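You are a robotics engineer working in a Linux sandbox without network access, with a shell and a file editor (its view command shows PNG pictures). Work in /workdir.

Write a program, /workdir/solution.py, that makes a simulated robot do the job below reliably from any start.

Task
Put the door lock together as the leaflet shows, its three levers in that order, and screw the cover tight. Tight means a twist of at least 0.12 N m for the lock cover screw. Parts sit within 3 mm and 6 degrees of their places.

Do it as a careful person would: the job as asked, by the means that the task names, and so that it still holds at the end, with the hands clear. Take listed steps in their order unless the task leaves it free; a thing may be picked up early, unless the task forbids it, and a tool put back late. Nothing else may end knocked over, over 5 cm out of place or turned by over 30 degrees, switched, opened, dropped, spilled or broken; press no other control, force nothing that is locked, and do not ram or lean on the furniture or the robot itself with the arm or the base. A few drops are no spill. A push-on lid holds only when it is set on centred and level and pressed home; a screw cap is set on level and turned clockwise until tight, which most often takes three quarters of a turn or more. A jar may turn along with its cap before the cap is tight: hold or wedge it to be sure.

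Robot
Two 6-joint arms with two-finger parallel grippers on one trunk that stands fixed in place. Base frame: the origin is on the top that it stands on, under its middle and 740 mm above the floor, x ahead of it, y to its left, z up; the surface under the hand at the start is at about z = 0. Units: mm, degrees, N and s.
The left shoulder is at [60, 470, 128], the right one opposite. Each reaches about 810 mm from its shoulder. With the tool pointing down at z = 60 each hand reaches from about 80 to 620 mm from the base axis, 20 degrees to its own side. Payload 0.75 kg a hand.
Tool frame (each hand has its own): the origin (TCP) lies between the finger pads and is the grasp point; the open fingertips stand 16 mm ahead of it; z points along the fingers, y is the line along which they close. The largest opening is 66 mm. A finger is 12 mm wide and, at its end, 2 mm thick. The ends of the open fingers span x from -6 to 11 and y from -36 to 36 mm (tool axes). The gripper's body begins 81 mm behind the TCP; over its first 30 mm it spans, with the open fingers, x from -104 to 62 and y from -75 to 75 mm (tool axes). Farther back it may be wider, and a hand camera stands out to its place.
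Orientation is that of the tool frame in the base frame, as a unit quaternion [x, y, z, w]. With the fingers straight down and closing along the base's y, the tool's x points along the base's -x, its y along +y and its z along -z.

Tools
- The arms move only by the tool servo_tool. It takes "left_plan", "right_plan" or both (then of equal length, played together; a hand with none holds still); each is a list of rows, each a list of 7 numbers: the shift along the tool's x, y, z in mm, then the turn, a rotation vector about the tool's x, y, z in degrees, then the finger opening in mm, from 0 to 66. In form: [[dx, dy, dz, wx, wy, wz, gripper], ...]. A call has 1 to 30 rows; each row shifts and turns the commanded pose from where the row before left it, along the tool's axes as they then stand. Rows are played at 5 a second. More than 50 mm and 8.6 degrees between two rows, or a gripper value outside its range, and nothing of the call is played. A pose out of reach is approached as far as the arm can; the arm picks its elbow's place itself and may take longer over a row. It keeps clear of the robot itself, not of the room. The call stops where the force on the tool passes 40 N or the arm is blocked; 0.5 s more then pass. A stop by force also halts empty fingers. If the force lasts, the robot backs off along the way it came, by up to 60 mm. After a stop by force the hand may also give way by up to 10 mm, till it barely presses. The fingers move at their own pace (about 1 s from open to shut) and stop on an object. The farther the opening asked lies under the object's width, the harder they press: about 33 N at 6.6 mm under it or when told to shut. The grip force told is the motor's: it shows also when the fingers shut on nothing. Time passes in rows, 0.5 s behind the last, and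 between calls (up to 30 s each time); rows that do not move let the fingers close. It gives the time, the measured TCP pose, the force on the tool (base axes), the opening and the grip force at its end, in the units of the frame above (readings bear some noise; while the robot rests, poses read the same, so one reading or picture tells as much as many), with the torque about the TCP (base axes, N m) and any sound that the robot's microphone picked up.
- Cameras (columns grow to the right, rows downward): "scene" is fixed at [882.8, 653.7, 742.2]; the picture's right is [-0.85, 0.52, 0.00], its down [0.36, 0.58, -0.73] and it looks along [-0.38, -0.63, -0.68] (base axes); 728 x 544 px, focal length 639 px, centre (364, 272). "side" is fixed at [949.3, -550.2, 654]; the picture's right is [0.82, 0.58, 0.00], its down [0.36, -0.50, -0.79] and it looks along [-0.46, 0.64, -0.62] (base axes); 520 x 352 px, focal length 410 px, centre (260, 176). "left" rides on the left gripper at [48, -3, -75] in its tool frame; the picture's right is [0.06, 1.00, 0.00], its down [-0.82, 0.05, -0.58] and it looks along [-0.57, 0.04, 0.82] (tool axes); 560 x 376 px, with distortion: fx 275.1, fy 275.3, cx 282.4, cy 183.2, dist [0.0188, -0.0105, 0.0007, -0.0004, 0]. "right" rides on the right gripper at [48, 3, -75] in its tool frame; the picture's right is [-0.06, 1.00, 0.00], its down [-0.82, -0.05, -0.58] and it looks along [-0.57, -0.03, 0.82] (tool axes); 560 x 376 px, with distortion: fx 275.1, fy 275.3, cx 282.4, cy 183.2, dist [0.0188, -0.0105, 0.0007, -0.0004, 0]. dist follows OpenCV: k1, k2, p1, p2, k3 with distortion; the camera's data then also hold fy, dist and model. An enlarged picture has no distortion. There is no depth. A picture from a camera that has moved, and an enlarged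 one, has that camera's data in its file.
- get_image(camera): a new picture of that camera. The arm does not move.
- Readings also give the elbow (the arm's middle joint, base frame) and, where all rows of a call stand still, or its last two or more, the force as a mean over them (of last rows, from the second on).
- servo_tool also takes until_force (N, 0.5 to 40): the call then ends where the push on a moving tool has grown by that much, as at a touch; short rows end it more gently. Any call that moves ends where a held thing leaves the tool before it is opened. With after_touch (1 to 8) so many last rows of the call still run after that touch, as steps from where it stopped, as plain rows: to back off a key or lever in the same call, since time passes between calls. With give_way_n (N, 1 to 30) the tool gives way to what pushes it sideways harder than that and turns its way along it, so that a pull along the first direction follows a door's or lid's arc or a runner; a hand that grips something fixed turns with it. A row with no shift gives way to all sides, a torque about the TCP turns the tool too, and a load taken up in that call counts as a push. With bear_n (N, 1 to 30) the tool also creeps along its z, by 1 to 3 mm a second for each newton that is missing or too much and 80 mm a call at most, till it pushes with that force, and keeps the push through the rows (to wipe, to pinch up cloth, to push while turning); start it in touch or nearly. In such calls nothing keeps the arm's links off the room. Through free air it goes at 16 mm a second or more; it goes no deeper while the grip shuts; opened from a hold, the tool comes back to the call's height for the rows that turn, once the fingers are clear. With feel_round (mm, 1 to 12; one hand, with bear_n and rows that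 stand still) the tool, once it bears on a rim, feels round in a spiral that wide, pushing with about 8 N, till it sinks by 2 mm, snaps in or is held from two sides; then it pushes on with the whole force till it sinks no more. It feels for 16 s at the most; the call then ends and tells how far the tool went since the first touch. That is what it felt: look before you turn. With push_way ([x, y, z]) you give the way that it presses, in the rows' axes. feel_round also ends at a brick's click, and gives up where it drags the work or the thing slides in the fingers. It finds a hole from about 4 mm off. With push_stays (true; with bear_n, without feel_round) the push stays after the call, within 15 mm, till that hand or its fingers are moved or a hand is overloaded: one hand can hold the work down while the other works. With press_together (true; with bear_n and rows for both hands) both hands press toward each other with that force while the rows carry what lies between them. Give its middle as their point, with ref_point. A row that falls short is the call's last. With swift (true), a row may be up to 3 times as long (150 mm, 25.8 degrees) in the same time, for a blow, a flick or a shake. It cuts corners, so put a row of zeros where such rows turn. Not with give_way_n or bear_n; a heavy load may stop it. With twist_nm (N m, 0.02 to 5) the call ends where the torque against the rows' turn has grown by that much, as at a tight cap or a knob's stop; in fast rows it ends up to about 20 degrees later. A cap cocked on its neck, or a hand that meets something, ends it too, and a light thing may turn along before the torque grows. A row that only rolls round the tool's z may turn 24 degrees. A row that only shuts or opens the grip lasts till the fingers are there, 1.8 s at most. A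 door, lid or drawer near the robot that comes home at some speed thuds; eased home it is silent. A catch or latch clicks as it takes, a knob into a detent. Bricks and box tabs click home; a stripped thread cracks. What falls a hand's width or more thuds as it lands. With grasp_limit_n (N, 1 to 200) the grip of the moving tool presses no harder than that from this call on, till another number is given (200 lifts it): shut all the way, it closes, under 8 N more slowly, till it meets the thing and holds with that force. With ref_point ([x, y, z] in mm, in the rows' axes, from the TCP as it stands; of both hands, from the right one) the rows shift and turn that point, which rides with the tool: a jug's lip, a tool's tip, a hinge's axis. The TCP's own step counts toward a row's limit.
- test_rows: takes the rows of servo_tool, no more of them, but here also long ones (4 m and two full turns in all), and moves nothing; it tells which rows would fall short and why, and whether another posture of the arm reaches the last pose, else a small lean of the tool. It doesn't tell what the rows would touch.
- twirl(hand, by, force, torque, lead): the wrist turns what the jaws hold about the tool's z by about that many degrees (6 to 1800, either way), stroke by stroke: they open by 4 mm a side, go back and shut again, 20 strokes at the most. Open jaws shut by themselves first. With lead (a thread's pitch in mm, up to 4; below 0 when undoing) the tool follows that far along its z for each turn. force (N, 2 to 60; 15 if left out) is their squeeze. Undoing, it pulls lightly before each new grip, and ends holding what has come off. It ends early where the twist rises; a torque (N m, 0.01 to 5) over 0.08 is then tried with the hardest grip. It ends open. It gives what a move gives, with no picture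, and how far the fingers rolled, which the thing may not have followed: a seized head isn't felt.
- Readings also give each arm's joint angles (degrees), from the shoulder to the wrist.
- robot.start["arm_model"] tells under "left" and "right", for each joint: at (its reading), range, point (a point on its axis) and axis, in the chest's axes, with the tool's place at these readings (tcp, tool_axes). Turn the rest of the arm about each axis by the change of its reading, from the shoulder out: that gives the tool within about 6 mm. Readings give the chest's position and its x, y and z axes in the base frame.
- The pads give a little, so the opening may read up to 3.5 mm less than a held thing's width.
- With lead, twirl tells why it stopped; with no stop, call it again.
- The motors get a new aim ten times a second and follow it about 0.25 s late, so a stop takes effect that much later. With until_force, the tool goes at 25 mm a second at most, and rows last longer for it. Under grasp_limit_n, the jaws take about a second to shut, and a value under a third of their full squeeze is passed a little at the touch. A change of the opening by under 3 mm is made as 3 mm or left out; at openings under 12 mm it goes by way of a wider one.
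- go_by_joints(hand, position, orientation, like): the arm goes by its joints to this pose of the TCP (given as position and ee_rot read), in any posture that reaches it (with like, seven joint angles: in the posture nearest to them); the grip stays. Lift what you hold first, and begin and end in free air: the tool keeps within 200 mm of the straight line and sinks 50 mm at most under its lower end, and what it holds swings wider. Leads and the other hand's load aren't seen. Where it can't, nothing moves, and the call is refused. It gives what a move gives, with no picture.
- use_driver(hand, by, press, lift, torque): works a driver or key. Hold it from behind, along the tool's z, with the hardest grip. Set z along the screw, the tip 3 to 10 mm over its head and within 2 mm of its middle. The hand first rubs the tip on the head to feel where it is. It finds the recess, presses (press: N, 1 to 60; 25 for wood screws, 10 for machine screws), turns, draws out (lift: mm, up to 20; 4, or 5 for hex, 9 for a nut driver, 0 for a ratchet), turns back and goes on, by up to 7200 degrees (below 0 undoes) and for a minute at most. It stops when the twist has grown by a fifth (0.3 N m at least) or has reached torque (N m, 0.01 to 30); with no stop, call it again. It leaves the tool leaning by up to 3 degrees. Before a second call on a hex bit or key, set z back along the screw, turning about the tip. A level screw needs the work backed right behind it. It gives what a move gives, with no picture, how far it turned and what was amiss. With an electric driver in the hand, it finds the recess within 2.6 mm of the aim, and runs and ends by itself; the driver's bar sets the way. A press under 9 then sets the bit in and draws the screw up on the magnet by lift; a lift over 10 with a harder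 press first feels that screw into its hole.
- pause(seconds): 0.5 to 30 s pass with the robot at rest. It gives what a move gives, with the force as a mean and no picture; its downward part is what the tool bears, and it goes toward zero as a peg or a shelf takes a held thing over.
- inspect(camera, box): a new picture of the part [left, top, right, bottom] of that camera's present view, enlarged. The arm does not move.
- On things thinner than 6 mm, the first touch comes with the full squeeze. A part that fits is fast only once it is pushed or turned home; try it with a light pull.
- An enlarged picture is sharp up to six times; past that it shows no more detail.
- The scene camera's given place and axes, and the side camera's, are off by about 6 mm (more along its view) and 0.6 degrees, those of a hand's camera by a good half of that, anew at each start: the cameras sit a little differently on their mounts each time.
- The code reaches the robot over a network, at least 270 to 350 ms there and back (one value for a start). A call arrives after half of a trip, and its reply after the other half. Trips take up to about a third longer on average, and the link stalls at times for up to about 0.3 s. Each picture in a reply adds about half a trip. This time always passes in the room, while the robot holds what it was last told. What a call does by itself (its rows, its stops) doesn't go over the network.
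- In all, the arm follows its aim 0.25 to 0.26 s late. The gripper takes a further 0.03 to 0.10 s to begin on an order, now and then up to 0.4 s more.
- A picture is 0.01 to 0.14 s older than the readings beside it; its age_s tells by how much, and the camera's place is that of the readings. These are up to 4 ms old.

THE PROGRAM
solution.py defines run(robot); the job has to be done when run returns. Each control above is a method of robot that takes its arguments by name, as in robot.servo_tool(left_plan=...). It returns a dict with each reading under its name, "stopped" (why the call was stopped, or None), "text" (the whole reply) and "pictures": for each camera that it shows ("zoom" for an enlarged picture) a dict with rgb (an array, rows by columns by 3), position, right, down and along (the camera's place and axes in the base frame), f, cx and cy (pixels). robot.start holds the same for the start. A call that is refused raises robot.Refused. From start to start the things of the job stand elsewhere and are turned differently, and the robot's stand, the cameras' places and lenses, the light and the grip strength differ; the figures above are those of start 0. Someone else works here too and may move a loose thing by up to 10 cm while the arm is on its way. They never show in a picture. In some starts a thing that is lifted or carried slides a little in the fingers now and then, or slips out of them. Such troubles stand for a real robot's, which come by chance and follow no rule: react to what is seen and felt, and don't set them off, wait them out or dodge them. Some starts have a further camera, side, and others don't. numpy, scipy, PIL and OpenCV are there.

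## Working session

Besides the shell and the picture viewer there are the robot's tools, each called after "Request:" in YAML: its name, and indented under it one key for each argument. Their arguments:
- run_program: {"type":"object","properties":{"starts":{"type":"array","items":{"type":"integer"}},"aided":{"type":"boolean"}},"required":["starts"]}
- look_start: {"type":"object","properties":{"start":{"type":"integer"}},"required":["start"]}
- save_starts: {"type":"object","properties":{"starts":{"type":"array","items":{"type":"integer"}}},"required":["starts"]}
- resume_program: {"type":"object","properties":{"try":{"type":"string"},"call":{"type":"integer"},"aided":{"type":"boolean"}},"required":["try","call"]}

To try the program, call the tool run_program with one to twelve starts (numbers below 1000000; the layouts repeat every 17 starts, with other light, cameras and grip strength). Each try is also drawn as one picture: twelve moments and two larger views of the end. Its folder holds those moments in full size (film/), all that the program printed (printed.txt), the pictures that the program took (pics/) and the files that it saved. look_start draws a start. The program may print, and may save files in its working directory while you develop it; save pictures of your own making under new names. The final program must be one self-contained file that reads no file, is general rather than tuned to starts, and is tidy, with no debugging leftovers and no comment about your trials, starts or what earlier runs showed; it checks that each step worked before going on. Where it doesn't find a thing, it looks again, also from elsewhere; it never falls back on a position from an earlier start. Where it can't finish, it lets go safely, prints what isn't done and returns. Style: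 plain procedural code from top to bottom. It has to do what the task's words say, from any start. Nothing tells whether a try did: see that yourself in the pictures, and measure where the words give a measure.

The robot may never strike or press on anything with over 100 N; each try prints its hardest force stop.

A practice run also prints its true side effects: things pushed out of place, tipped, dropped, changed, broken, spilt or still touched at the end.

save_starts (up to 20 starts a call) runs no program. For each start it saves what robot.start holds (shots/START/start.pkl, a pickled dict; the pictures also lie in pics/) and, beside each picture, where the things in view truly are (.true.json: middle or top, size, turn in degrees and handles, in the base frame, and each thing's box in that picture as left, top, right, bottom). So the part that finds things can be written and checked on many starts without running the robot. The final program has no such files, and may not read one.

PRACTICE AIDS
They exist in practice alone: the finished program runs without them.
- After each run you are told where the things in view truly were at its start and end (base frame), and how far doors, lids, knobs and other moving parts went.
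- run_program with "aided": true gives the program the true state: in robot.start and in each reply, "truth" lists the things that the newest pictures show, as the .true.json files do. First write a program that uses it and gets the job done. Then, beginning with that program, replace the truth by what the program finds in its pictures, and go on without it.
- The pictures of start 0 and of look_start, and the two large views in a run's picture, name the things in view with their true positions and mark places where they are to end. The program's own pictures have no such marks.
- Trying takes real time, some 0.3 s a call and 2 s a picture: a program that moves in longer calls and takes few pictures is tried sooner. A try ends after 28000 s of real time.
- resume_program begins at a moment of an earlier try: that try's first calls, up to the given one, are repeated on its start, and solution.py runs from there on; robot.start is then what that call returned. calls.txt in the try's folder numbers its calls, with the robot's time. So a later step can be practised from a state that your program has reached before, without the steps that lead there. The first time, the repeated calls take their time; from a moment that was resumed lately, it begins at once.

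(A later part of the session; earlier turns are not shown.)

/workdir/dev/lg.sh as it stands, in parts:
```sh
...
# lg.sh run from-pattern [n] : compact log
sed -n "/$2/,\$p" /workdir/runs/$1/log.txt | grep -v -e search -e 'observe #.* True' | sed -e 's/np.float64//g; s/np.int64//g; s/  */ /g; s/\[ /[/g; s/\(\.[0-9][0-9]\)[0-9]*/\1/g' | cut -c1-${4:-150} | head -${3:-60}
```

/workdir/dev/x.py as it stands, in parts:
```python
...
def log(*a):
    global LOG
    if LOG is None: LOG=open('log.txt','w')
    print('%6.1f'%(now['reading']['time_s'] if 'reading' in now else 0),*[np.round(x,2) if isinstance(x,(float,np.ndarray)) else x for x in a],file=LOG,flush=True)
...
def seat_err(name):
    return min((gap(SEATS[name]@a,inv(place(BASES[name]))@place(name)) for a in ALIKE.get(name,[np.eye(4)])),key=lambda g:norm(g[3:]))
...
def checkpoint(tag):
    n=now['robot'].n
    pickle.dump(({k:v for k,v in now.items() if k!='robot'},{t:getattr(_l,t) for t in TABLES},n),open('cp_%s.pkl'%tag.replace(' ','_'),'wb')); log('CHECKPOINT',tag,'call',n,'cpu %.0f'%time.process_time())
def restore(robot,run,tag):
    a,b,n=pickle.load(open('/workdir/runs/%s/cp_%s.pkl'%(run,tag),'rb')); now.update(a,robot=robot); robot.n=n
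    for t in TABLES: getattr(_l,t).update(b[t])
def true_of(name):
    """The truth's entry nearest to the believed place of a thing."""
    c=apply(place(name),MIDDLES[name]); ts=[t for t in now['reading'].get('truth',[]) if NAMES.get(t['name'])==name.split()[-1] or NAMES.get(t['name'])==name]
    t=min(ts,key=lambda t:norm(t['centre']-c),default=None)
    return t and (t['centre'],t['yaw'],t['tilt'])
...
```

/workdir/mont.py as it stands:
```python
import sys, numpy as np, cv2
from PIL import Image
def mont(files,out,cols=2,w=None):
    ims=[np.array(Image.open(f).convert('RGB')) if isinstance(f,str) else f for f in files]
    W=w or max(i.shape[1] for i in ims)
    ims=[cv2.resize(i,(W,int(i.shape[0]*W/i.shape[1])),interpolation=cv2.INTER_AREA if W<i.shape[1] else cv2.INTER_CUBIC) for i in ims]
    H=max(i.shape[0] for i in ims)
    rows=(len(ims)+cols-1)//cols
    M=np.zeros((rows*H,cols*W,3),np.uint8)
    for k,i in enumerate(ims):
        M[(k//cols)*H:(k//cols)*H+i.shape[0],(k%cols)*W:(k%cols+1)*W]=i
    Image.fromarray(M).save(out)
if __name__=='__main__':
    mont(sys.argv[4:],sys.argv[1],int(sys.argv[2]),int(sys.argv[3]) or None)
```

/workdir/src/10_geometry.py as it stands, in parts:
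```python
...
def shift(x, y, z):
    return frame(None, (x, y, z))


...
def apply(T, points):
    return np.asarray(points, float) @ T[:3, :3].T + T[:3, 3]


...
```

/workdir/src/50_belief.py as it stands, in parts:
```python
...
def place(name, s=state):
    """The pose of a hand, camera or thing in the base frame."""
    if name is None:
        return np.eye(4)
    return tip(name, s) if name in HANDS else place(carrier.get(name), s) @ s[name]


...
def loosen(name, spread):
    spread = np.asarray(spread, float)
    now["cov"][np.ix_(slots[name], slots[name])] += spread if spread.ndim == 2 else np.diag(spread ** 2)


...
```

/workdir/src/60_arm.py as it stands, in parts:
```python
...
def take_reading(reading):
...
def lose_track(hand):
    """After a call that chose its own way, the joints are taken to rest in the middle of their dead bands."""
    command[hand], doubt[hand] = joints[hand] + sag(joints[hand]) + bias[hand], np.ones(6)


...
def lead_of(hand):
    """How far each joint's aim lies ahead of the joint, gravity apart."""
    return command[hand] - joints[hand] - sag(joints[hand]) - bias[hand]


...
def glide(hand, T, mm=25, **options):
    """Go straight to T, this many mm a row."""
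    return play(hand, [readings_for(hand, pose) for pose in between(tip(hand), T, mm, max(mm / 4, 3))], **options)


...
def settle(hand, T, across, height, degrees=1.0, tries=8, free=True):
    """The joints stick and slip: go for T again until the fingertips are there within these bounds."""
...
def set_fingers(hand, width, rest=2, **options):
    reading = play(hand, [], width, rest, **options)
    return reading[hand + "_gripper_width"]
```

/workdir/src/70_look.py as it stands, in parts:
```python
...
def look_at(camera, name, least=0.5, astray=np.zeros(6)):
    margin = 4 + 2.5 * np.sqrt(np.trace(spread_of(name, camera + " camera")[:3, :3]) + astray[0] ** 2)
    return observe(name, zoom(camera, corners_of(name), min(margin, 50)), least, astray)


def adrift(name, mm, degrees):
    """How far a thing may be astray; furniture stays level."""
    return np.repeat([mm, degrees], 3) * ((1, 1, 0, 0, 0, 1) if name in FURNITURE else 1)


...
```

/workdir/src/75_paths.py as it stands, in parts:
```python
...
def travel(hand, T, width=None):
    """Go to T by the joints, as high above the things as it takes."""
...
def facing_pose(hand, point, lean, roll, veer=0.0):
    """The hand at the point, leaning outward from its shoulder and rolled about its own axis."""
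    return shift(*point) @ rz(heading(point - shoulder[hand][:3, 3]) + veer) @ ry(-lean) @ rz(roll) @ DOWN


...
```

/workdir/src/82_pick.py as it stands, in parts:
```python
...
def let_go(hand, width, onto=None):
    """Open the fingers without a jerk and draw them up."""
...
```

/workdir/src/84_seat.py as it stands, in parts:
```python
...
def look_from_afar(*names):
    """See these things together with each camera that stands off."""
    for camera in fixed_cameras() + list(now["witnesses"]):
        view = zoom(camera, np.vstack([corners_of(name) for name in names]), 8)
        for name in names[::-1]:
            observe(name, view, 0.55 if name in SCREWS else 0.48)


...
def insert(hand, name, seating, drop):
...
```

```bash
cd /workdir && cat src/40_fit.py src/45_search.py; cat dev/rec.py; cat dev/sol_screws.py
```

```text
# ---------------------------------------------------------------- fitting shapes to pictures


def view_of(picture):
    """A picture without distortion, with its camera's pose."""
    axes = np.column_stack([picture["right"], picture["down"], picture["along"]])
    pose = frame(Rotation.from_matrix(axes).as_matrix(), picture["position"])
    rgb = picture["rgb"]
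    tone = np.log(cv2.GaussianBlur(rgb.astype(np.float32), (0, 0), 0.7) + 22)
    mix = np.array([[0.33, 0.34, 0.33], [1.0, -1.0, 0.0], [0.5, 0.5, -1.0]], np.float32)
    return dict(rgb=rgb, tone=cv2.transform(tone, mix), pose=pose, told=pose, f=picture["f"],
                centre=np.array([picture["cx"], picture["cy"]]) - 0.5, size=np.array(rgb.shape[1::-1]), blinds=[])


def project(view, points):
    local = (np.asarray(points, float) - view["pose"][:3, 3]) @ view["pose"][:3, :3]
    return view["centre"] + view["f"] * local[..., :2] / np.maximum(local[..., 2:], 1)


def rays_of(view, pixels):
    flat = (np.asarray(pixels, float) - view["centre"]) / view["f"]
    return np.concatenate([flat, np.ones_like(flat[..., :1])], -1) @ view["pose"][:3, :3].T


def on_plane(view, pixels, z):
    rays, eye = rays_of(view, pixels), view["pose"][:3, 3]
    return eye + rays * ((z - eye[2]) / np.minimum(rays[..., 2:], -1e-3))


def inside(view, pixels, margin=3):
    return ((pixels > margin) & (pixels < view["size"] - 1 - margin)).all(-1)


def sample(image, pixels):
    grid = pixels.reshape(len(pixels), -1, 2).astype(np.float32)
    out = cv2.remap(image, grid[..., 0], grid[..., 1], cv2.INTER_LINEAR, borderMode=cv2.BORDER_REPLICATE)
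    return out.reshape(pixels.shape[:-1] + image.shape[2:])


def facing(model, eye):
    """The samples on a sharp edge that faces the eye, or on a round body's outline."""
    rays = eye - model["points"]
    a, b = (rays * model["a"]).sum(1) > 0, (rays * model["b"]).sum(1) > 0
    return np.flatnonzero(np.where(model["smooth"], a != b, a | b))


def showing(model, T, view, others=()):
    """The model's edge samples that the view sees, past its fingers and the other (model, pose) pairs."""
    eye = view["pose"][:3, 3]
    local_eye = apply(inv(T), eye)
    seen = facing(model, local_eye)
    seen = seen[inside(view, project(view, apply(T, model["points"][seen])))]
    seen = seen[~hidden(model, model["points"][seen], local_eye)]
    blinds = [(other, view["pose"] @ pose, 0.5) for other, pose in view["blinds"]]
    for other, pose, grown in blinds + [(other, pose, -0.1) for other, pose in others]:
        back = inv(pose)
        seen = seen[~hidden(other, apply(back @ T, model["points"][seen]), apply(back, eye), grown)]
    return seen


def edge_geometry(model, T, view, seen):
    """Pixels and normals of the samples, and how a nudge of T moves them along their normals."""
    points = apply(T, model["points"][seen])
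    pixels = project(view, points)
    run = project(view, points + 0.1 * model["along"][seen] @ T[:3, :3].T) - pixels
    normals = unit(run[:, ::-1] * (1, -1))
    R = view["pose"][:3, :3]
    depth = np.maximum((points - view["pose"][:3, 3]) @ R[:, 2], 1)
    slope = np.column_stack([normals * view["f"], -((pixels - view["centre"]) * normals).sum(1)]) / depth[:, None] @ R.T
    jacobian = np.hstack([slope, np.radians(np.cross(points - T[:3, 3], slope))])
    return pixels, normals, jacobian, model["weight"][seen] * norm(run, axis=1) * 10


def edge_profiles(view, pixels, normals, reach):
    """Edge strength along each normal, at whole pixel steps from -reach to reach."""
    steps = np.arange(-reach - 1, reach + 2)[None, :, None]
    line = pixels[:, None] + steps * normals[:, None]
    side = (normals[:, ::-1] * (1, -1))[:, None]
    rows = [sample(view["tone"], line + k * side) for k in (-1.5, 0, 1.5)]
    mean = sum(rows) / 3
    across = norm(mean[:, 2:] - mean[:, :-2], axis=2)
    return np.maximum(across - 0.5 * norm(rows[2] - rows[0], axis=2)[:, 1:-1], 0)


def edge_offsets(view, pixels, normals, spread):
    """How far along its normal each sample's edge lies, and how clear that edge is (0 to 1)."""
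    reach = int(2.2 * spread + 2)
    strength = edge_profiles(view, pixels, normals, reach)
    low, mid, high = strength[:, :-2], strength[:, 1:-1], strength[:, 2:]
    offsets = np.arange(1 - reach, reach) + 0.5 * (high - low) / np.maximum(2 * mid - low - high, 1e-6)
    clear = np.where((mid >= low) & (mid > high), mid ** 2 / (mid ** 2 + 0.09 ** 2), 0)
    best = np.argmax(clear * np.sqrt(mid) * np.exp(-0.5 * np.minimum(offsets / spread, 9) ** 2), axis=1)
    rows = np.arange(len(pixels))
    return offsets[rows, best].clip(-reach, reach), clear[rows, best]


def evidence(model, T, view, others=(), slack=1.3):
    """The visible edge samples, the length of each in pixels, and how well the picture confirms it."""
    seen = showing(model, T, view, others)
    if len(seen) < 4:
        return seen[:0], np.zeros(0), np.zeros(0)
    pixels, normals, _, length = edge_geometry(model, T, view, seen)
    slack = max(slack, 0.12 * view["f"] / norm(view["pose"][:3, 3] - T[:3, 3]))
    offsets, clear = edge_offsets(view, pixels, normals, slack)
    return seen, length, clear * np.exp(-0.5 * (offsets / slack) ** 2) / model.get("clarity", 1)


def support(model, T, view, others=(), slack=1.3):
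    """The share of the visible edges that the picture confirms, and their length in pixels."""
    _, length, confirmed = evidence(model, T, view, others, slack)
    return float(length @ confirmed / max(length.sum(), 1e-9)), float(length.sum())


def stiffness(mm, degrees):
    return np.diag(1 / np.r_[np.ones(3) * mm, np.ones(3) * degrees] ** 2)


def fit(model, T, view, prior, spread, others=(), anchor=None):
    """Draw the model onto the view's edges. spread is the first search width in mm; prior ties T to anchor.

    Returns the pose and the information that the picture holds about it."""
    anchor = T if anchor is None else anchor
    scale = view["f"] / norm(view["pose"][:3, 3] - T[:3, 3])
    widths = [max(spread * scale, 1.0)]
    while widths[-1] > 1.0:
        widths.append(max(widths[-1] / 1.6, 1.0))
    checked = None
    for width in widths + [1.0]:
        if checked is None or not near(T, checked, 1.0, 2.0):
            checked, visible = T, showing(model, T, view, others)
        seen = visible[::1 + int(len(visible) * width / 2500)]
        if len(seen) < 4:
            return T, np.zeros((6, 6))
        pixels, normals, jacobian, length = edge_geometry(model, T, view, seen)
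        offsets, clear = edge_offsets(view, pixels, normals, width)
        jacobian, offsets, weight = jacobian / width, offsets / width, clear * np.minimum(length / 6, 1)
        step, pull = np.zeros(6), gap(T, anchor)
        for soft in (1.5, 1.0, 0.7, 0.6):
            robust = weight / (1 + ((offsets - jacobian @ step) / soft) ** 2) ** 2
            info = jacobian.T @ (jacobian * robust[:, None])
            step = np.linalg.solve(info + prior, jacobian.T @ (offsets * robust) + prior @ pull)
        T = nudged(T, step)
    edge_error = 0.3 + 0.05 * scale
    return T, info / (1 + robust.sum() / 10) / edge_error ** 2


def fit_coil(T, view, prior, spread, others, anchor):
    """A coil fits as well when it is screwed along itself: try its phases, then find its ends."""
    model = MODELS["spring"]
    fits = [fit(model, T @ rx(roll), view, prior, spread, others, anchor @ rx(roll))[0] for roll in (0, 120, 240)]
    T = max(fits, key=lambda pose: support(model, pose, view, others)[0])
    seen, length, confirmed = evidence(LONG_COIL, T, view, others)
    gains, runs = length * (confirmed - 0.45), LONG_COIL["run"][seen]
    run = max(np.arange(-24, 25) * PITCH / 12, key=lambda x: gains[np.abs(runs - x) < 4 * PITCH].sum() - abs(x) / 10)
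    T, info = fit(model, T @ shift(run, 0, 0) @ rx(360 * run / PITCH), view, prior, 0.2, others)
    along = np.r_[T[:3, 0], 0, 0, 0]
    unrolled = frame((swing(anchor[:3, 0], T[:3, 0]) @ anchor)[:3, :3], T[:3, 3])
    return *support(model, T, view, others), unrolled, np.linalg.solve(np.eye(6) + 0.3 * info @ np.outer(along, along), info)


def fit_thing(name, T, view, prior, spread, others, anchor):
    """Fit a thing from T: the support and edge length found, its pose and the information about it."""
    if name == "spring":
        return fit_coil(T, view, prior, spread, others, anchor)
    T, info = fit(MODELS[name], T, view, prior, spread, others, anchor)
    share, length = support(MODELS[name], T, view, others)
    return (0.8 * share + 0.55 * gleam(name, T, view) if name in SCREWS else share), length, T, info

# ---------------------------------------------------------------- searching a level plane


def ramp(values, low, high):
    return np.clip((values - low) / (high - low), 0, 1)


def suits(colour, flat):
    """How well each cell of a flattened picture goes with a colour, from 0 to 1."""
    if colour.startswith("not "):
        return 1 - suits(colour[4:], flat)
    light, red, yellow = np.moveaxis(flat["tone"], -1, 0)
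    copper = ramp(red - 0.3 * yellow, 0.1, 0.2)
    if colour == "steel":
        wide, narrow = (cv2.getStructuringElement(cv2.MORPH_ELLIPSE, (2 * round(mm / flat["grain"]) + 1,) * 2) for mm in (1.8, 0.9))
        glitter = cv2.morphologyEx(np.ascontiguousarray(light), cv2.MORPH_TOPHAT, wide) * ramp(-yellow, -0.3, -0.2)
        return cv2.morphologyEx(ramp(glitter, 0.03, 0.15), cv2.MORPH_CLOSE, narrow)
    return {"brass": ramp(yellow, 0.3, 0.46) * (1 - copper), "copper": copper, "blue": ramp(-yellow, 0.12, 0.26),
            "wood": ramp(yellow, 0.07, 0.15) * ramp(-yellow, -0.48, -0.36), "grey": ramp(-np.abs(yellow), -0.15, -0.07)}[colour]


def cover_up(mask, view, model, T):
    for body in model["bodies"]:
        cv2.fillConvexPoly(mask, cv2.convexHull(project(view, apply(T, body)).clip(-9000, 9000).round().astype(np.int32)), 0)


def open_sight(view, others=()):
    """1 where the picture is covered neither by the hands nor by these placed models."""
    mask = np.ones(view["rgb"].shape[:2], np.float32)
    for model, T in [(model, view["pose"] @ pose) for model, pose in view["blinds"]] + list(others):
        cover_up(mask, view, model, T)
    return cv2.erode(mask, np.ones((5, 5)))


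def flatten(view, middle, reach, grain, others=()):
    """The picture laid onto the level plane through middle."""
    n = int(reach / grain)
    steps = np.arange(-n, n + 1) * grain
    x, y = np.meshgrid(middle[0] + steps, middle[1] + steps)
    pixels = project(view, np.stack([x, y, np.full_like(x, middle[2])], -1))
    blur = 0.4 * grain * view["f"] / norm(view["pose"][:3, 3] - middle)
    tone = sample(cv2.GaussianBlur(view["tone"], (0, 0), max(blur, 0.3)), pixels)
    valid = inside(view, pixels) & (sample(open_sight(view, others), pixels) > 0.99)
    valid = cv2.erode(valid.astype(np.uint8), np.ones((3, 3))) > 0
    return dict(view=view, middle=np.asarray(middle, float), n=n, grain=grain, tone=tone, valid=valid)


def edge_maps(flat):
    """How clear an edge each cell holds, in eight directions."""
    gx, gy = (cv2.Sobel(flat["tone"], cv2.CV_32F, k, 1 - k, scale=0.25) for k in (1, 0))
    xx, xy, yy = ((a * b).sum(2) for a, b in ((gx, gx), (gx, gy), (gy, gy)))
    power, way = np.hypot(xx - yy, 2 * xy), np.arctan2(2 * xy, xx - yy)
    clear = power / (power + 0.13 ** 2) * flat["valid"]
    maps = np.array([cv2.GaussianBlur(cv2.dilate(clear * np.cos(way - k * np.pi / 4).clip(0) ** 2, np.ones((2, 2))),
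                                      (0, 0), 0.7) for k in range(8)], np.float32)
    maps -= 0.6 * np.array([cv2.blur(m, (9, 9)) for m in maps])
    maps[:, ~flat["valid"]] = 0.08
    return maps


def cells_of(flat, points):
    eye = flat["view"]["pose"][:3, 3]
    cast = eye + (points - eye) * ((flat["middle"][2] - eye[2]) / (points[:, 2:] - eye[2]))
    return (cast[:, :2] - flat["middle"][:2]) / flat["grain"] + flat["n"]


def sweep(flat, name, poses, reach, keep=4, edges=True):
    """Slide a thing over the plane in each of the poses, scoring edges and colours; the best (score, pose) pairs."""
    model, r = MODELS[name], int(reach / flat["grain"])
    maps = list(edge_maps(flat)) if edges else []
    maps += [np.where(flat["valid"], suits(colour, flat), 0.3 * edges) for colour, _ in PAINT[name]]
    maps = np.pad(np.array(maps, np.float32), ((0, 0), (r, r), (r, r)), constant_values=0.08)
    eye, found = flat["view"]["pose"][:3, 3], []
    for T in poses:
        groups = [(np.full(len(points), 8 * edges + k), cells_of(flat, apply(T, points)), 0.5 / len(PAINT[name]))
                  for k, (_, points) in enumerate(PAINT[name])]
        if edges:
            local_eye = apply(inv(T), eye)
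            seen = facing(model, local_eye)
            total = np.cumsum(model["weight"][seen])
            seen = seen[np.unique(np.searchsorted(total, (np.arange(220) + 0.5) / 220 * total[-1]))]
            seen = seen[~hidden(model, model["points"][seen], local_eye)]
            cells = cells_of(flat, apply(T, model["points"][seen]))
            run = cells_of(flat, apply(T, model["points"][seen] + 0.1 * model["along"][seen])) - cells
            groups.append((np.round(np.arctan2(run[:, 0], -run[:, 1]) / (np.pi / 8)).astype(int) % 8, cells + 0.5, 1))
        score = np.zeros((2 * r + 1, 2 * r + 1), np.float32)
        for layers, cells, share in groups:
            part = np.zeros_like(score)
            for k, (i, j) in zip(layers.tolist(), cells.round().astype(int).clip(0, 2 * flat["n"]).tolist()):
                part += maps[k, j:j + 2 * r + 1, i:i + 2 * r + 1]
            score += part * (share / max(len(layers), 1))
        for _ in range(keep if not edges else 2):
            _, best, _, (i, j) = cv2.minMaxLoc(score)
            found.append((best, shift((i - r) * flat["grain"], (j - r) * flat["grain"], 0) @ T))
            cv2.circle(score, (i, j), 6, -9, -1)
    return distinct(found, keep, 5 * flat["grain"], 14 if edges else 360)


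def distinct(found, keep, mm, degrees):
    out = []
    for item in sorted(found, key=lambda item: -item[0]):
        if not any(norm(item[1][:3, 3] - other[1][:3, 3]) < mm and near(item[1], other[1], mm, degrees) for other in out):
            out.append(item)
            if len(out) == keep:
                break
    return out


def painted(name, T, view):
    """How well the picture's colours go with a thing at T, from 0 to 1."""
    if name in SCREWS:
        return 1.0
    flat, shares = flatten(view, apply(T, MIDDLES[name]), 1.3 * SIZES[name] + 15, max(SIZES[name] / 60, 0.45)), []
    for colour, points in PAINT[name]:
        points = apply(T, points)[inside(view, project(view, apply(T, points)))]
        if len(points):
            shares.append(sample(suits(colour, flat), cells_of(flat, points)).mean())
    return float(np.mean(shares)) if shares else 0.0


def gleam(name, T, view):
    """How well a screw's outline at T holds the glitter around it, from 0 to 1."""
    flat = flatten(view, apply(T, MIDDLES[name]), 20, 0.3)
    mask = np.zeros(flat["valid"].shape, np.uint8)
    for body in MODELS[name]["bodies"]:
        cv2.fillConvexPoly(mask, cv2.convexHull(cells_of(flat, apply(T, body)).round().astype(np.int32)), 1)
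    away, glitter = 0.3 * cv2.distanceTransform(1 - mask, cv2.DIST_L2, 3), suits("steel", flat) * flat["valid"]
    area = max((mask * flat["valid"]).sum(), 0.6 * mask.sum(), 1)
    return float(np.clip((glitter[away == 0].sum() - glitter[(away > 0.7) & (away < 6)].sum()) / area, 0, 1))
"""Development only: records all calls of a try, and loads them again with their pictures."""
import pickle,glob,os,time
import numpy as np
class Rec:
    def __init__(s,robot):
        s._r=robot; s.start=robot.start; s.Refused=robot.Refused; s._f=open('log.pkl','wb'); s._put('start',{},robot.start); s.tag=None; s.n=0
    def _put(s,name,k,r):
        r=dict(r); r['pictures']={c:{a:b for a,b in p.items() if a!='rgb'} for c,p in r.get('pictures',{}).items()}
        pickle.dump((name,k,r,getattr(s,'tag',None) if name!='start' else None),s._f); s._f.flush()
    def __getattr__(s,name):
        if name.startswith('_'): raise AttributeError(name)
        def call(**k):
            s.n+=1; r=getattr(s._r,name)(**k); s._put(name,k,r); return r
        return call
def load(d):
    L=[]
    with open(d+'/log.pkl','rb') as f:
        while True:
            try: L.append(pickle.load(f))
            except (EOFError,pickle.UnpicklingError): break
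    files=sorted(glob.glob(d+'/pics/*.png'),key=lambda f:int(os.path.basename(f).split('_')[0]))
    for n,k,r,t in L:
        for c,p in r['pictures'].items():
            f=[x for x in files if x.endswith('_'+c+'.png')]
            if f: p['file']=f[0]; files.remove(f[0])
    return L
def rgb(p):
    from PIL import Image
    if 'rgb' not in p: p['rgb']=np.array(Image.open(p['file']).convert('RGB'))
    return p
import sys; sys.path.insert(0,'/workdir/dev')
from x import *
def run(robot):
    robot=rec.Rec(robot); wake(robot); survey(); checkpoint('survey')
    try:
        for name in PARTS[7:]:
            log('====',name); persist(fit_part,name,4); checkpoint(name)
        h='left'
        c,k,w=best_grip(h,'driver',place('driver'),FROM_BEHIND); pick(h,'driver',k,w); log('in hand',state['driver'][:3,2:].T); checkpoint('driver')
        for s in SCREWS:
            log(tighten(h,s)['text']); look_from_afar('driver',s,'cover'); log(s,seat_err(s),state['driver'][:3,2:].T)
        insert(h,'driver',SEATS['driver'],0); review(h,'driver')
    except Trouble as e:
        log('TROUBLE',e); recover()
    for h in HANDS: park(h)
```

```bash
cd /workdir && python mont.py m1.png 4 400 runs/002_start6/pics/0{02,03,04,05,06,08,09,10,11,12,13,14,15}_zoom.png
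```

```text
(no output)
```

View /workdir/m1.png

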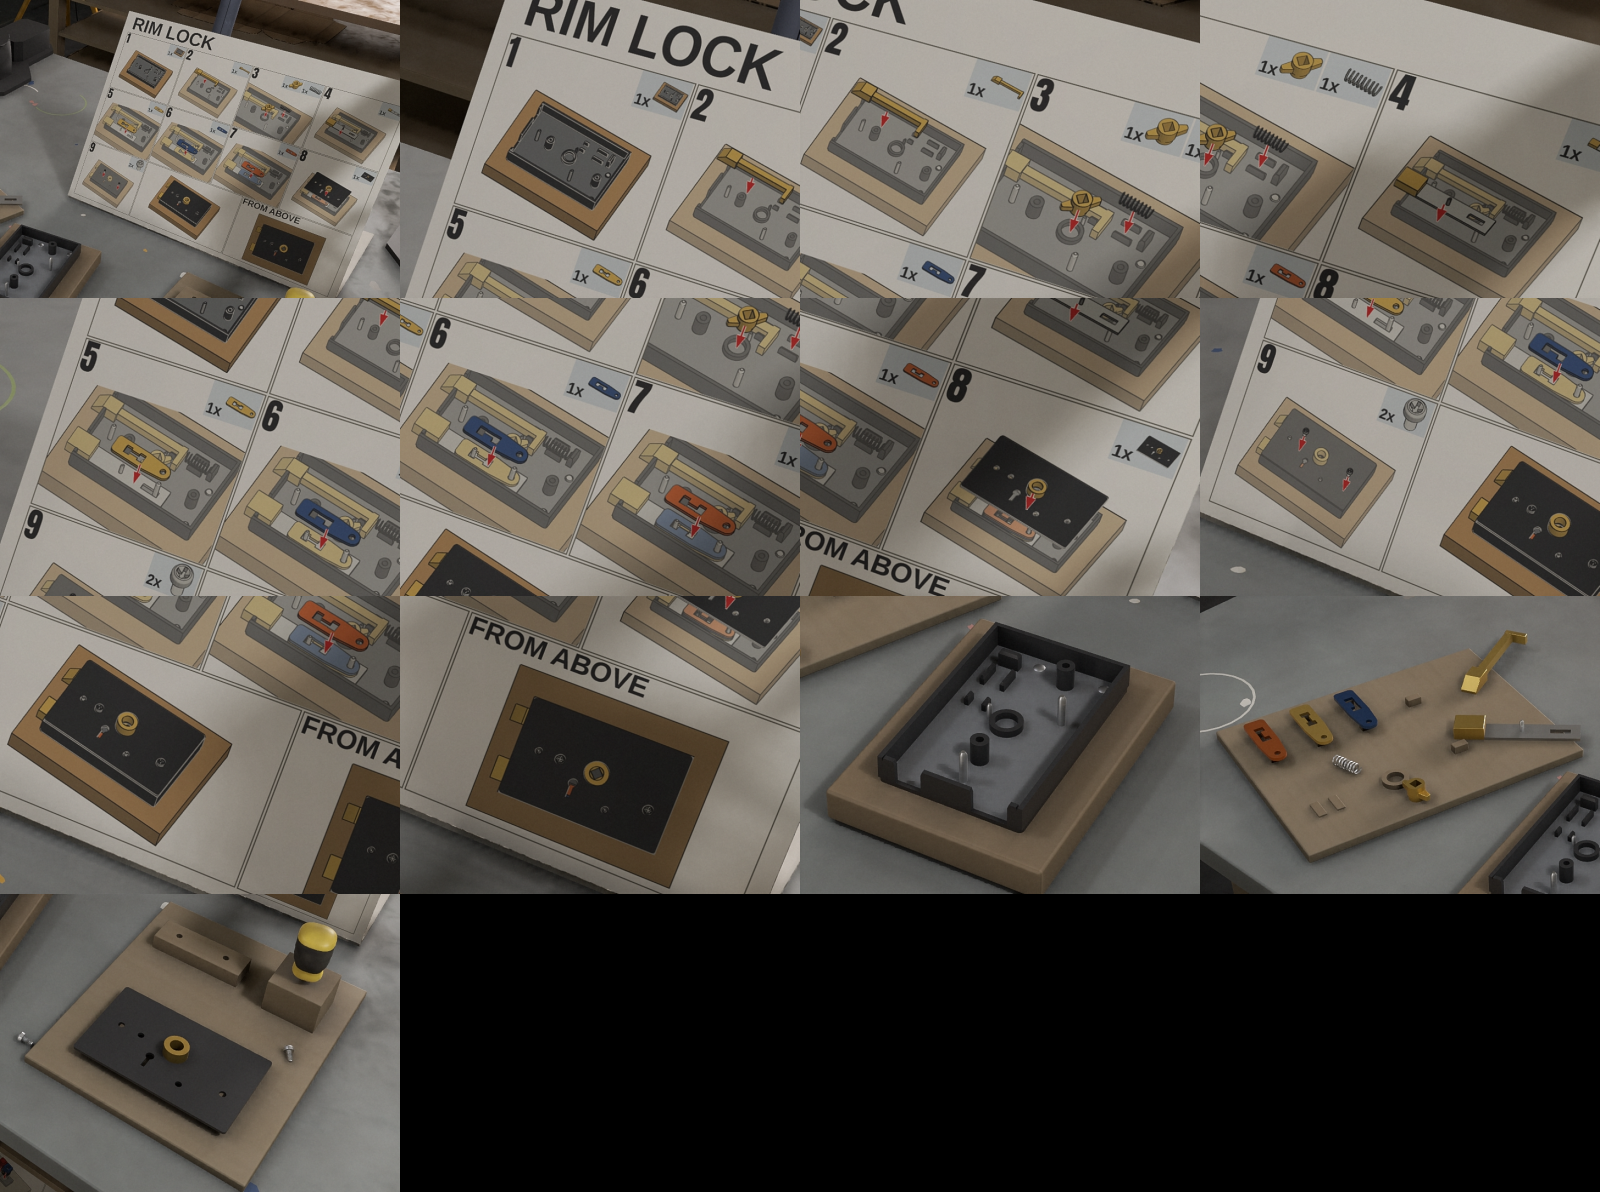

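```bash
cd /workdir && cat runs/023_start0/printed.txt | tail -30; grep -v -e observe -e saw runs/023_start0/log.txt | sed -e 's/np.float64//g; s/  */ /g' | cut -c1-230 | head -70
```

```text
 693.1 settle True calls 3 [-0.54 -0.18 0.46 -0.14 0.12 0.07]
 693.1 start q6 147.0 lead 0.31 Mz 0.08 F [3.6, -3.9, -0.7] w 18.0 screw in hand [-3.82 0.32] z 47.1 ([410.0, 80.0, 48.0], 100.0, 0) ([378.0, 83.0, 25.0], 180.0, 0) 
 693.1 CHECKPOINT aimed call 473 cpu 3
 694.4 shut q6 147.3 lead 0.01 Mz 0.05 F [3.1, -4.3, 0.7] w 7.8 screw in hand [-3.69 -0.19] z 47.2 ([410.0, 80.0, 48.0], 100.0, 0) ([378.0, 83.0, 25.0], 180.0, 0) 
 695.6 ROLLED q6 174.1 lead 273.21 Mz 0.17 F [2.1, -4.5, -0.1] w 7.8 screw in hand [-3.55 0.3 ] z 47.5 ([410.0, 81.0, 49.0], 73.0, 0) ([378.0, 83.0, 25.0], 180.0, 0) 
 700.6 back q6 -124.3 lead 271.70 Mz -0.05 F [1.9, -2.3, -0.5] w 15.8 screw in hand [-2. -0.38] z 47.9 ([410.0, 80.0, 48.0], 73.0, 0) ([378.0, 83.0, 25.0], 180.0, 0) 
 701.9 shut q6 -124.6 lead 271.93 Mz -0.05 F [2.3, -1.8, -0.9] w 7.8 screw in hand [-1.71 -0.46] z 48.1 ([410.0, 81.0, 48.0], 73.0, 0) ([378.0, 83.0, 25.0], 180.0, 0) 
 705.8 ROLLED q6 174.2 lead 273.18 Mz 0.21 F [0.8, -0.9, -0.6] w 7.8 screw in hand [0.03 1.23] z 47.6 ([409.0, 83.0, 48.0], 137.0, 0) ([377.0, 84.0, 25.0], -179.0, 0) 
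 710.9 back q6 -124.3 lead 271.64 Mz -0.05 F [1.8, -2.0, -0.2] w 15.8 screw in hand [-2.52 -0.18] z 48.8 ([409.0, 83.0, 48.0], 137.0, 0) ([377.0, 84.0, 25.0], -179.0, 0) 
 710.9 [ 1.75 -1.17 1.61 0.15 0.92 0.74]
 714.0 shut q6 -124.5 lead 271.86 Mz -0.07 F [0.7, -1.9, 0.2] w 7.8 screw in hand [-3.26 1.41] z 48.9 ([410.0, 83.0, 48.0], 137.0, 0) ([378.0, 84.0, 25.0], -179.0, 0) 
 717.8 ROLLED q6 174.1 lead 273.25 Mz 0.16 F [2.1, -2.0, -0.1] w 7.8 screw in hand [-5.34 1.87] z 48.5 ([410.0, 82.0, 47.0], -156.0, 0) ([378.0, 84.0, 25.0], -180.0, 0) 
 722.8 back q6 -124.2 lead 271.57 Mz -0.04 F [1.9, -2.0, -0.9] w 15.8 screw in hand [-3.31 2.05] z 49.4 ([410.0, 82.0, 47.0], -156.0, 0) ([378.0, 84.0, 25.0], -180.0, 0) 
 724.0 shut q6 -124.3 lead 271.69 Mz -0.04 F [2.6, -3.4, 0.0] w 7.8 screw in hand [-3.05 1.18] z 49.4 ([410.0, 82.0, 47.0], -156.0, 0) ([378.0, 84.0, 25.0], -180.0, 0) 
 727.8 ROLLED q6 174.0 lead 273.34 Mz 0.19 F [-1.5, 1.3, -0.3] w 7.8 screw in hand [-4.57 2.07] z 48.8 ([410.0, 83.0, 46.0], -89.0, 0) ([378.0, 84.0, 25.0], -179.0, 0) 
 732.9 back q6 -124.3 lead 271.70 Mz -0.07 F [3.0, -2.1, -1.1] w 15.8 screw in hand [-3.17 2.35] z 49.9 ([410.0, 83.0, 46.0], -89.0, 0) ([378.0, 84.0, 25.0], -179.0, 0) 
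 732.9 [ 1.69 -0.74 0.82 0.15 0.91 0.73]
 736.1 shut q6 -124.5 lead 271.83 Mz -0.02 F [0.0, 0.2, -0.7] w 7.4 screw in hand [-2.74 1.45] z 50.1 ([410.0, 83.0, 46.0], -89.0, 0) ([378.0, 84.0, 25.0], -179.0, 0) 
 739.9 ROLLED q6 174.1 lead 273.25 Mz 0.19 F [0.4, 0.6, 0.5] w 7.4 screw in hand [-4.35 2.55] z 49.3 ([410.0, 83.0, 46.0], -20.0, 0) ([378.0, 85.0, 25.0], -179.0, 0) 
 745.0 back q6 -124.2 lead 271.56 Mz -0.05 F [0.7, -1.6, 0.0] w 16.4 screw in hand [-2.42 3.71] z 51.9 ([410.0, 83.0, 46.0], -20.0, 0) ([378.0, 85.0, 25.0], -179.0, 0) 
 746.3 !! send the left arm was stopped: stopped in row 1 (left hand): the held thing left the tool; the commanded pose is now the measured one
 746.3 !! play the left arm was stopped: stopped in row 1 (left hand): the held thing left the tool; the commanded pose is now the measured one
 746.3 TROUBLE the left arm was stopped: stopped in row 1 (left hand): the held thing left the tool; the commanded pose is now the measured one
```

```bash
cd /workdir && cat > solution.py <<'EOF'
import sys; sys.path.insert(0,'/workdir/dev')
from x import *
def roll(hand,degrees,step=23,rest=1,**o):
    n=int(np.ceil(abs(degrees)/step)); w=float(opening[hand])
    r=take_reading(now['robot'].servo_tool(**{hand+'_plan':[[0,0,0,0,0,degrees/n,w]]*n+[[0,0,0,0,0,0,w]]*rest},**o))
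    command[hand]=command[hand]+np.r_[0,0,0,0,0,degrees]
    if r['stopped']: lose_track(hand)
    return r
def run(robot):
    robot=rec.Rec(robot); restore(robot,'019_start0','second_screw'); h='left'; s='first screw'
    def goal(up): 
        p=apply(place('cover'),(*SCREW_HOLES[0],2.4+up))
        return facing_pose(h,p,0,155)@shift(2.5,0,0)
    def say(tag):
        r=now['reading']; log(tag,'q6 %.1f lead %.2f'%(joints[h][5],lead_of(h)[5]),'Mz',r[h+'_wrist_torque'][2],'F',r[h+'_contact_force'],'w',r[h+'_gripper_width'],r[h+'_grasp_force'],'in hand',(inv(tip(h))@place(s))[:2,3],'z %.1f'%tip(h)[2,3],true_of(s),true_of('case'),r['stopped'] or '')
    try:
        travel(h,goal(25),18)
        look_at(h,'cover',.42,adrift('cover',1,1))
        glide(h,goal(4),6,width=18)
        for k in range(9):
            look_at(h,'cover',.42,adrift('cover',1,1)); settle(h,goal(.7),.9,.7,1,12); say('start %d'%k); checkpoint('s%d'%k)
            set_fingers(h,0,2); say('shut'); q=joints[h][5]
            if k<5: roll(h,310,twist_nm=.1); say('ROLLED')
            else:
                for j in range(10):
                    r=roll(h,31,8); say('  step')
            set_fingers(h,17,2); roll(h,q-joints[h][5]); loosen('case',(1,1,0,0,0,.5))
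            if k>5 and abs(r[h+'_wrist_torque'][2])>.12: break
    except Trouble as e:
        log('TROUBLE',e)
    let_go(h,18); look_from_afar(s,'cover'); log(seat_err(s))
EOF
```

```text
(no output)
```

Request:
resume_program:
  try: "019_start0"
  call: 462
  aided: true

```text
start 0: the program ran to its end; ended at 880 s after 113 calls; force stops 0; side effects: none; picture: runs/024_start0/film.png
truly, at the start (base frame, mm): rim lock case middle [482.0, 22.0, 25.0], turned -151.0 degrees; latch bolt middle [326.0, -237.0, 14.0], turned 140.0 degrees; latch spring middle [382.0, -165.0, 14.0], turned 77.0 degrees; spindle follower middle [405.0, -319.0, 17.0], turned -101.0 degrees; dead bolt middle [430.0, -220.0, 25.0], turned 90.0 degrees; brass lock lever middle [530.0, -272.0, 19.0], turned 90.0 degrees; blued lock lever middle [485.0, -272.0, 19.0], turned 90.0 degrees; copper lock lever middle [575.0, -272.0, 19.0], turned 90.0 degrees; lock cover middle [500.0, 390.0, 19.0], turned -101.0 degrees; lock cover screw middle [483.0, 269.0, 13.0], turned 119.0 degrees; lock cover screw middle [458.0, 172.0, 4.0], turned 117.0 degrees; lock leaflet middle [179.0, 97.0, 133.0], turned 91.0 degrees; short screwdriver middle [380.0, 346.0, 57.0], turned -78.0 degrees; lock cover board middle [461.0, 299.0, 23.0], turned 97.0 degrees; lock parts board middle [470.0, -220.0, 9.0], turned 90.0 degrees
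truly, at the end (base frame, mm): rim lock case middle [372.0, 96.0, 25.0], turned -173.0 degrees; latch bolt middle [326.0, -237.0, 14.0], turned 140.0 degrees; latch spring middle [382.0, -165.0, 14.0], turned 77.0 degrees; spindle follower middle [405.0, -319.0, 17.0], turned -101.0 degrees; dead bolt middle [430.0, -220.0, 25.0], turned 90.0 degrees; brass lock lever middle [530.0, -272.0, 19.0], turned 90.0 degrees; blued lock lever middle [485.0, -272.0, 19.0], turned 90.0 degrees; copper lock lever middle [575.0, -272.0, 19.0], turned 90.0 degrees; lock cover middle [371.0, 96.0, 51.0], turned -173.0 degrees; lock cover screw middle [404.0, 98.0, 44.0], turned 101.0 degrees; lock cover screw middle [317.0, 102.0, 48.0], turned -169.0 degrees; lock leaflet middle [174.0, 97.0, 133.0], turned 92.0 degrees; lock cover board middle [462.0, 298.0, 23.0], turned 97.0 degrees; lock parts board middle [470.0, -220.0, 9.0], turned 90.0 degrees; short screwdriver middle [381.0, 345.0, 57.0], turned -78.0 degrees
```

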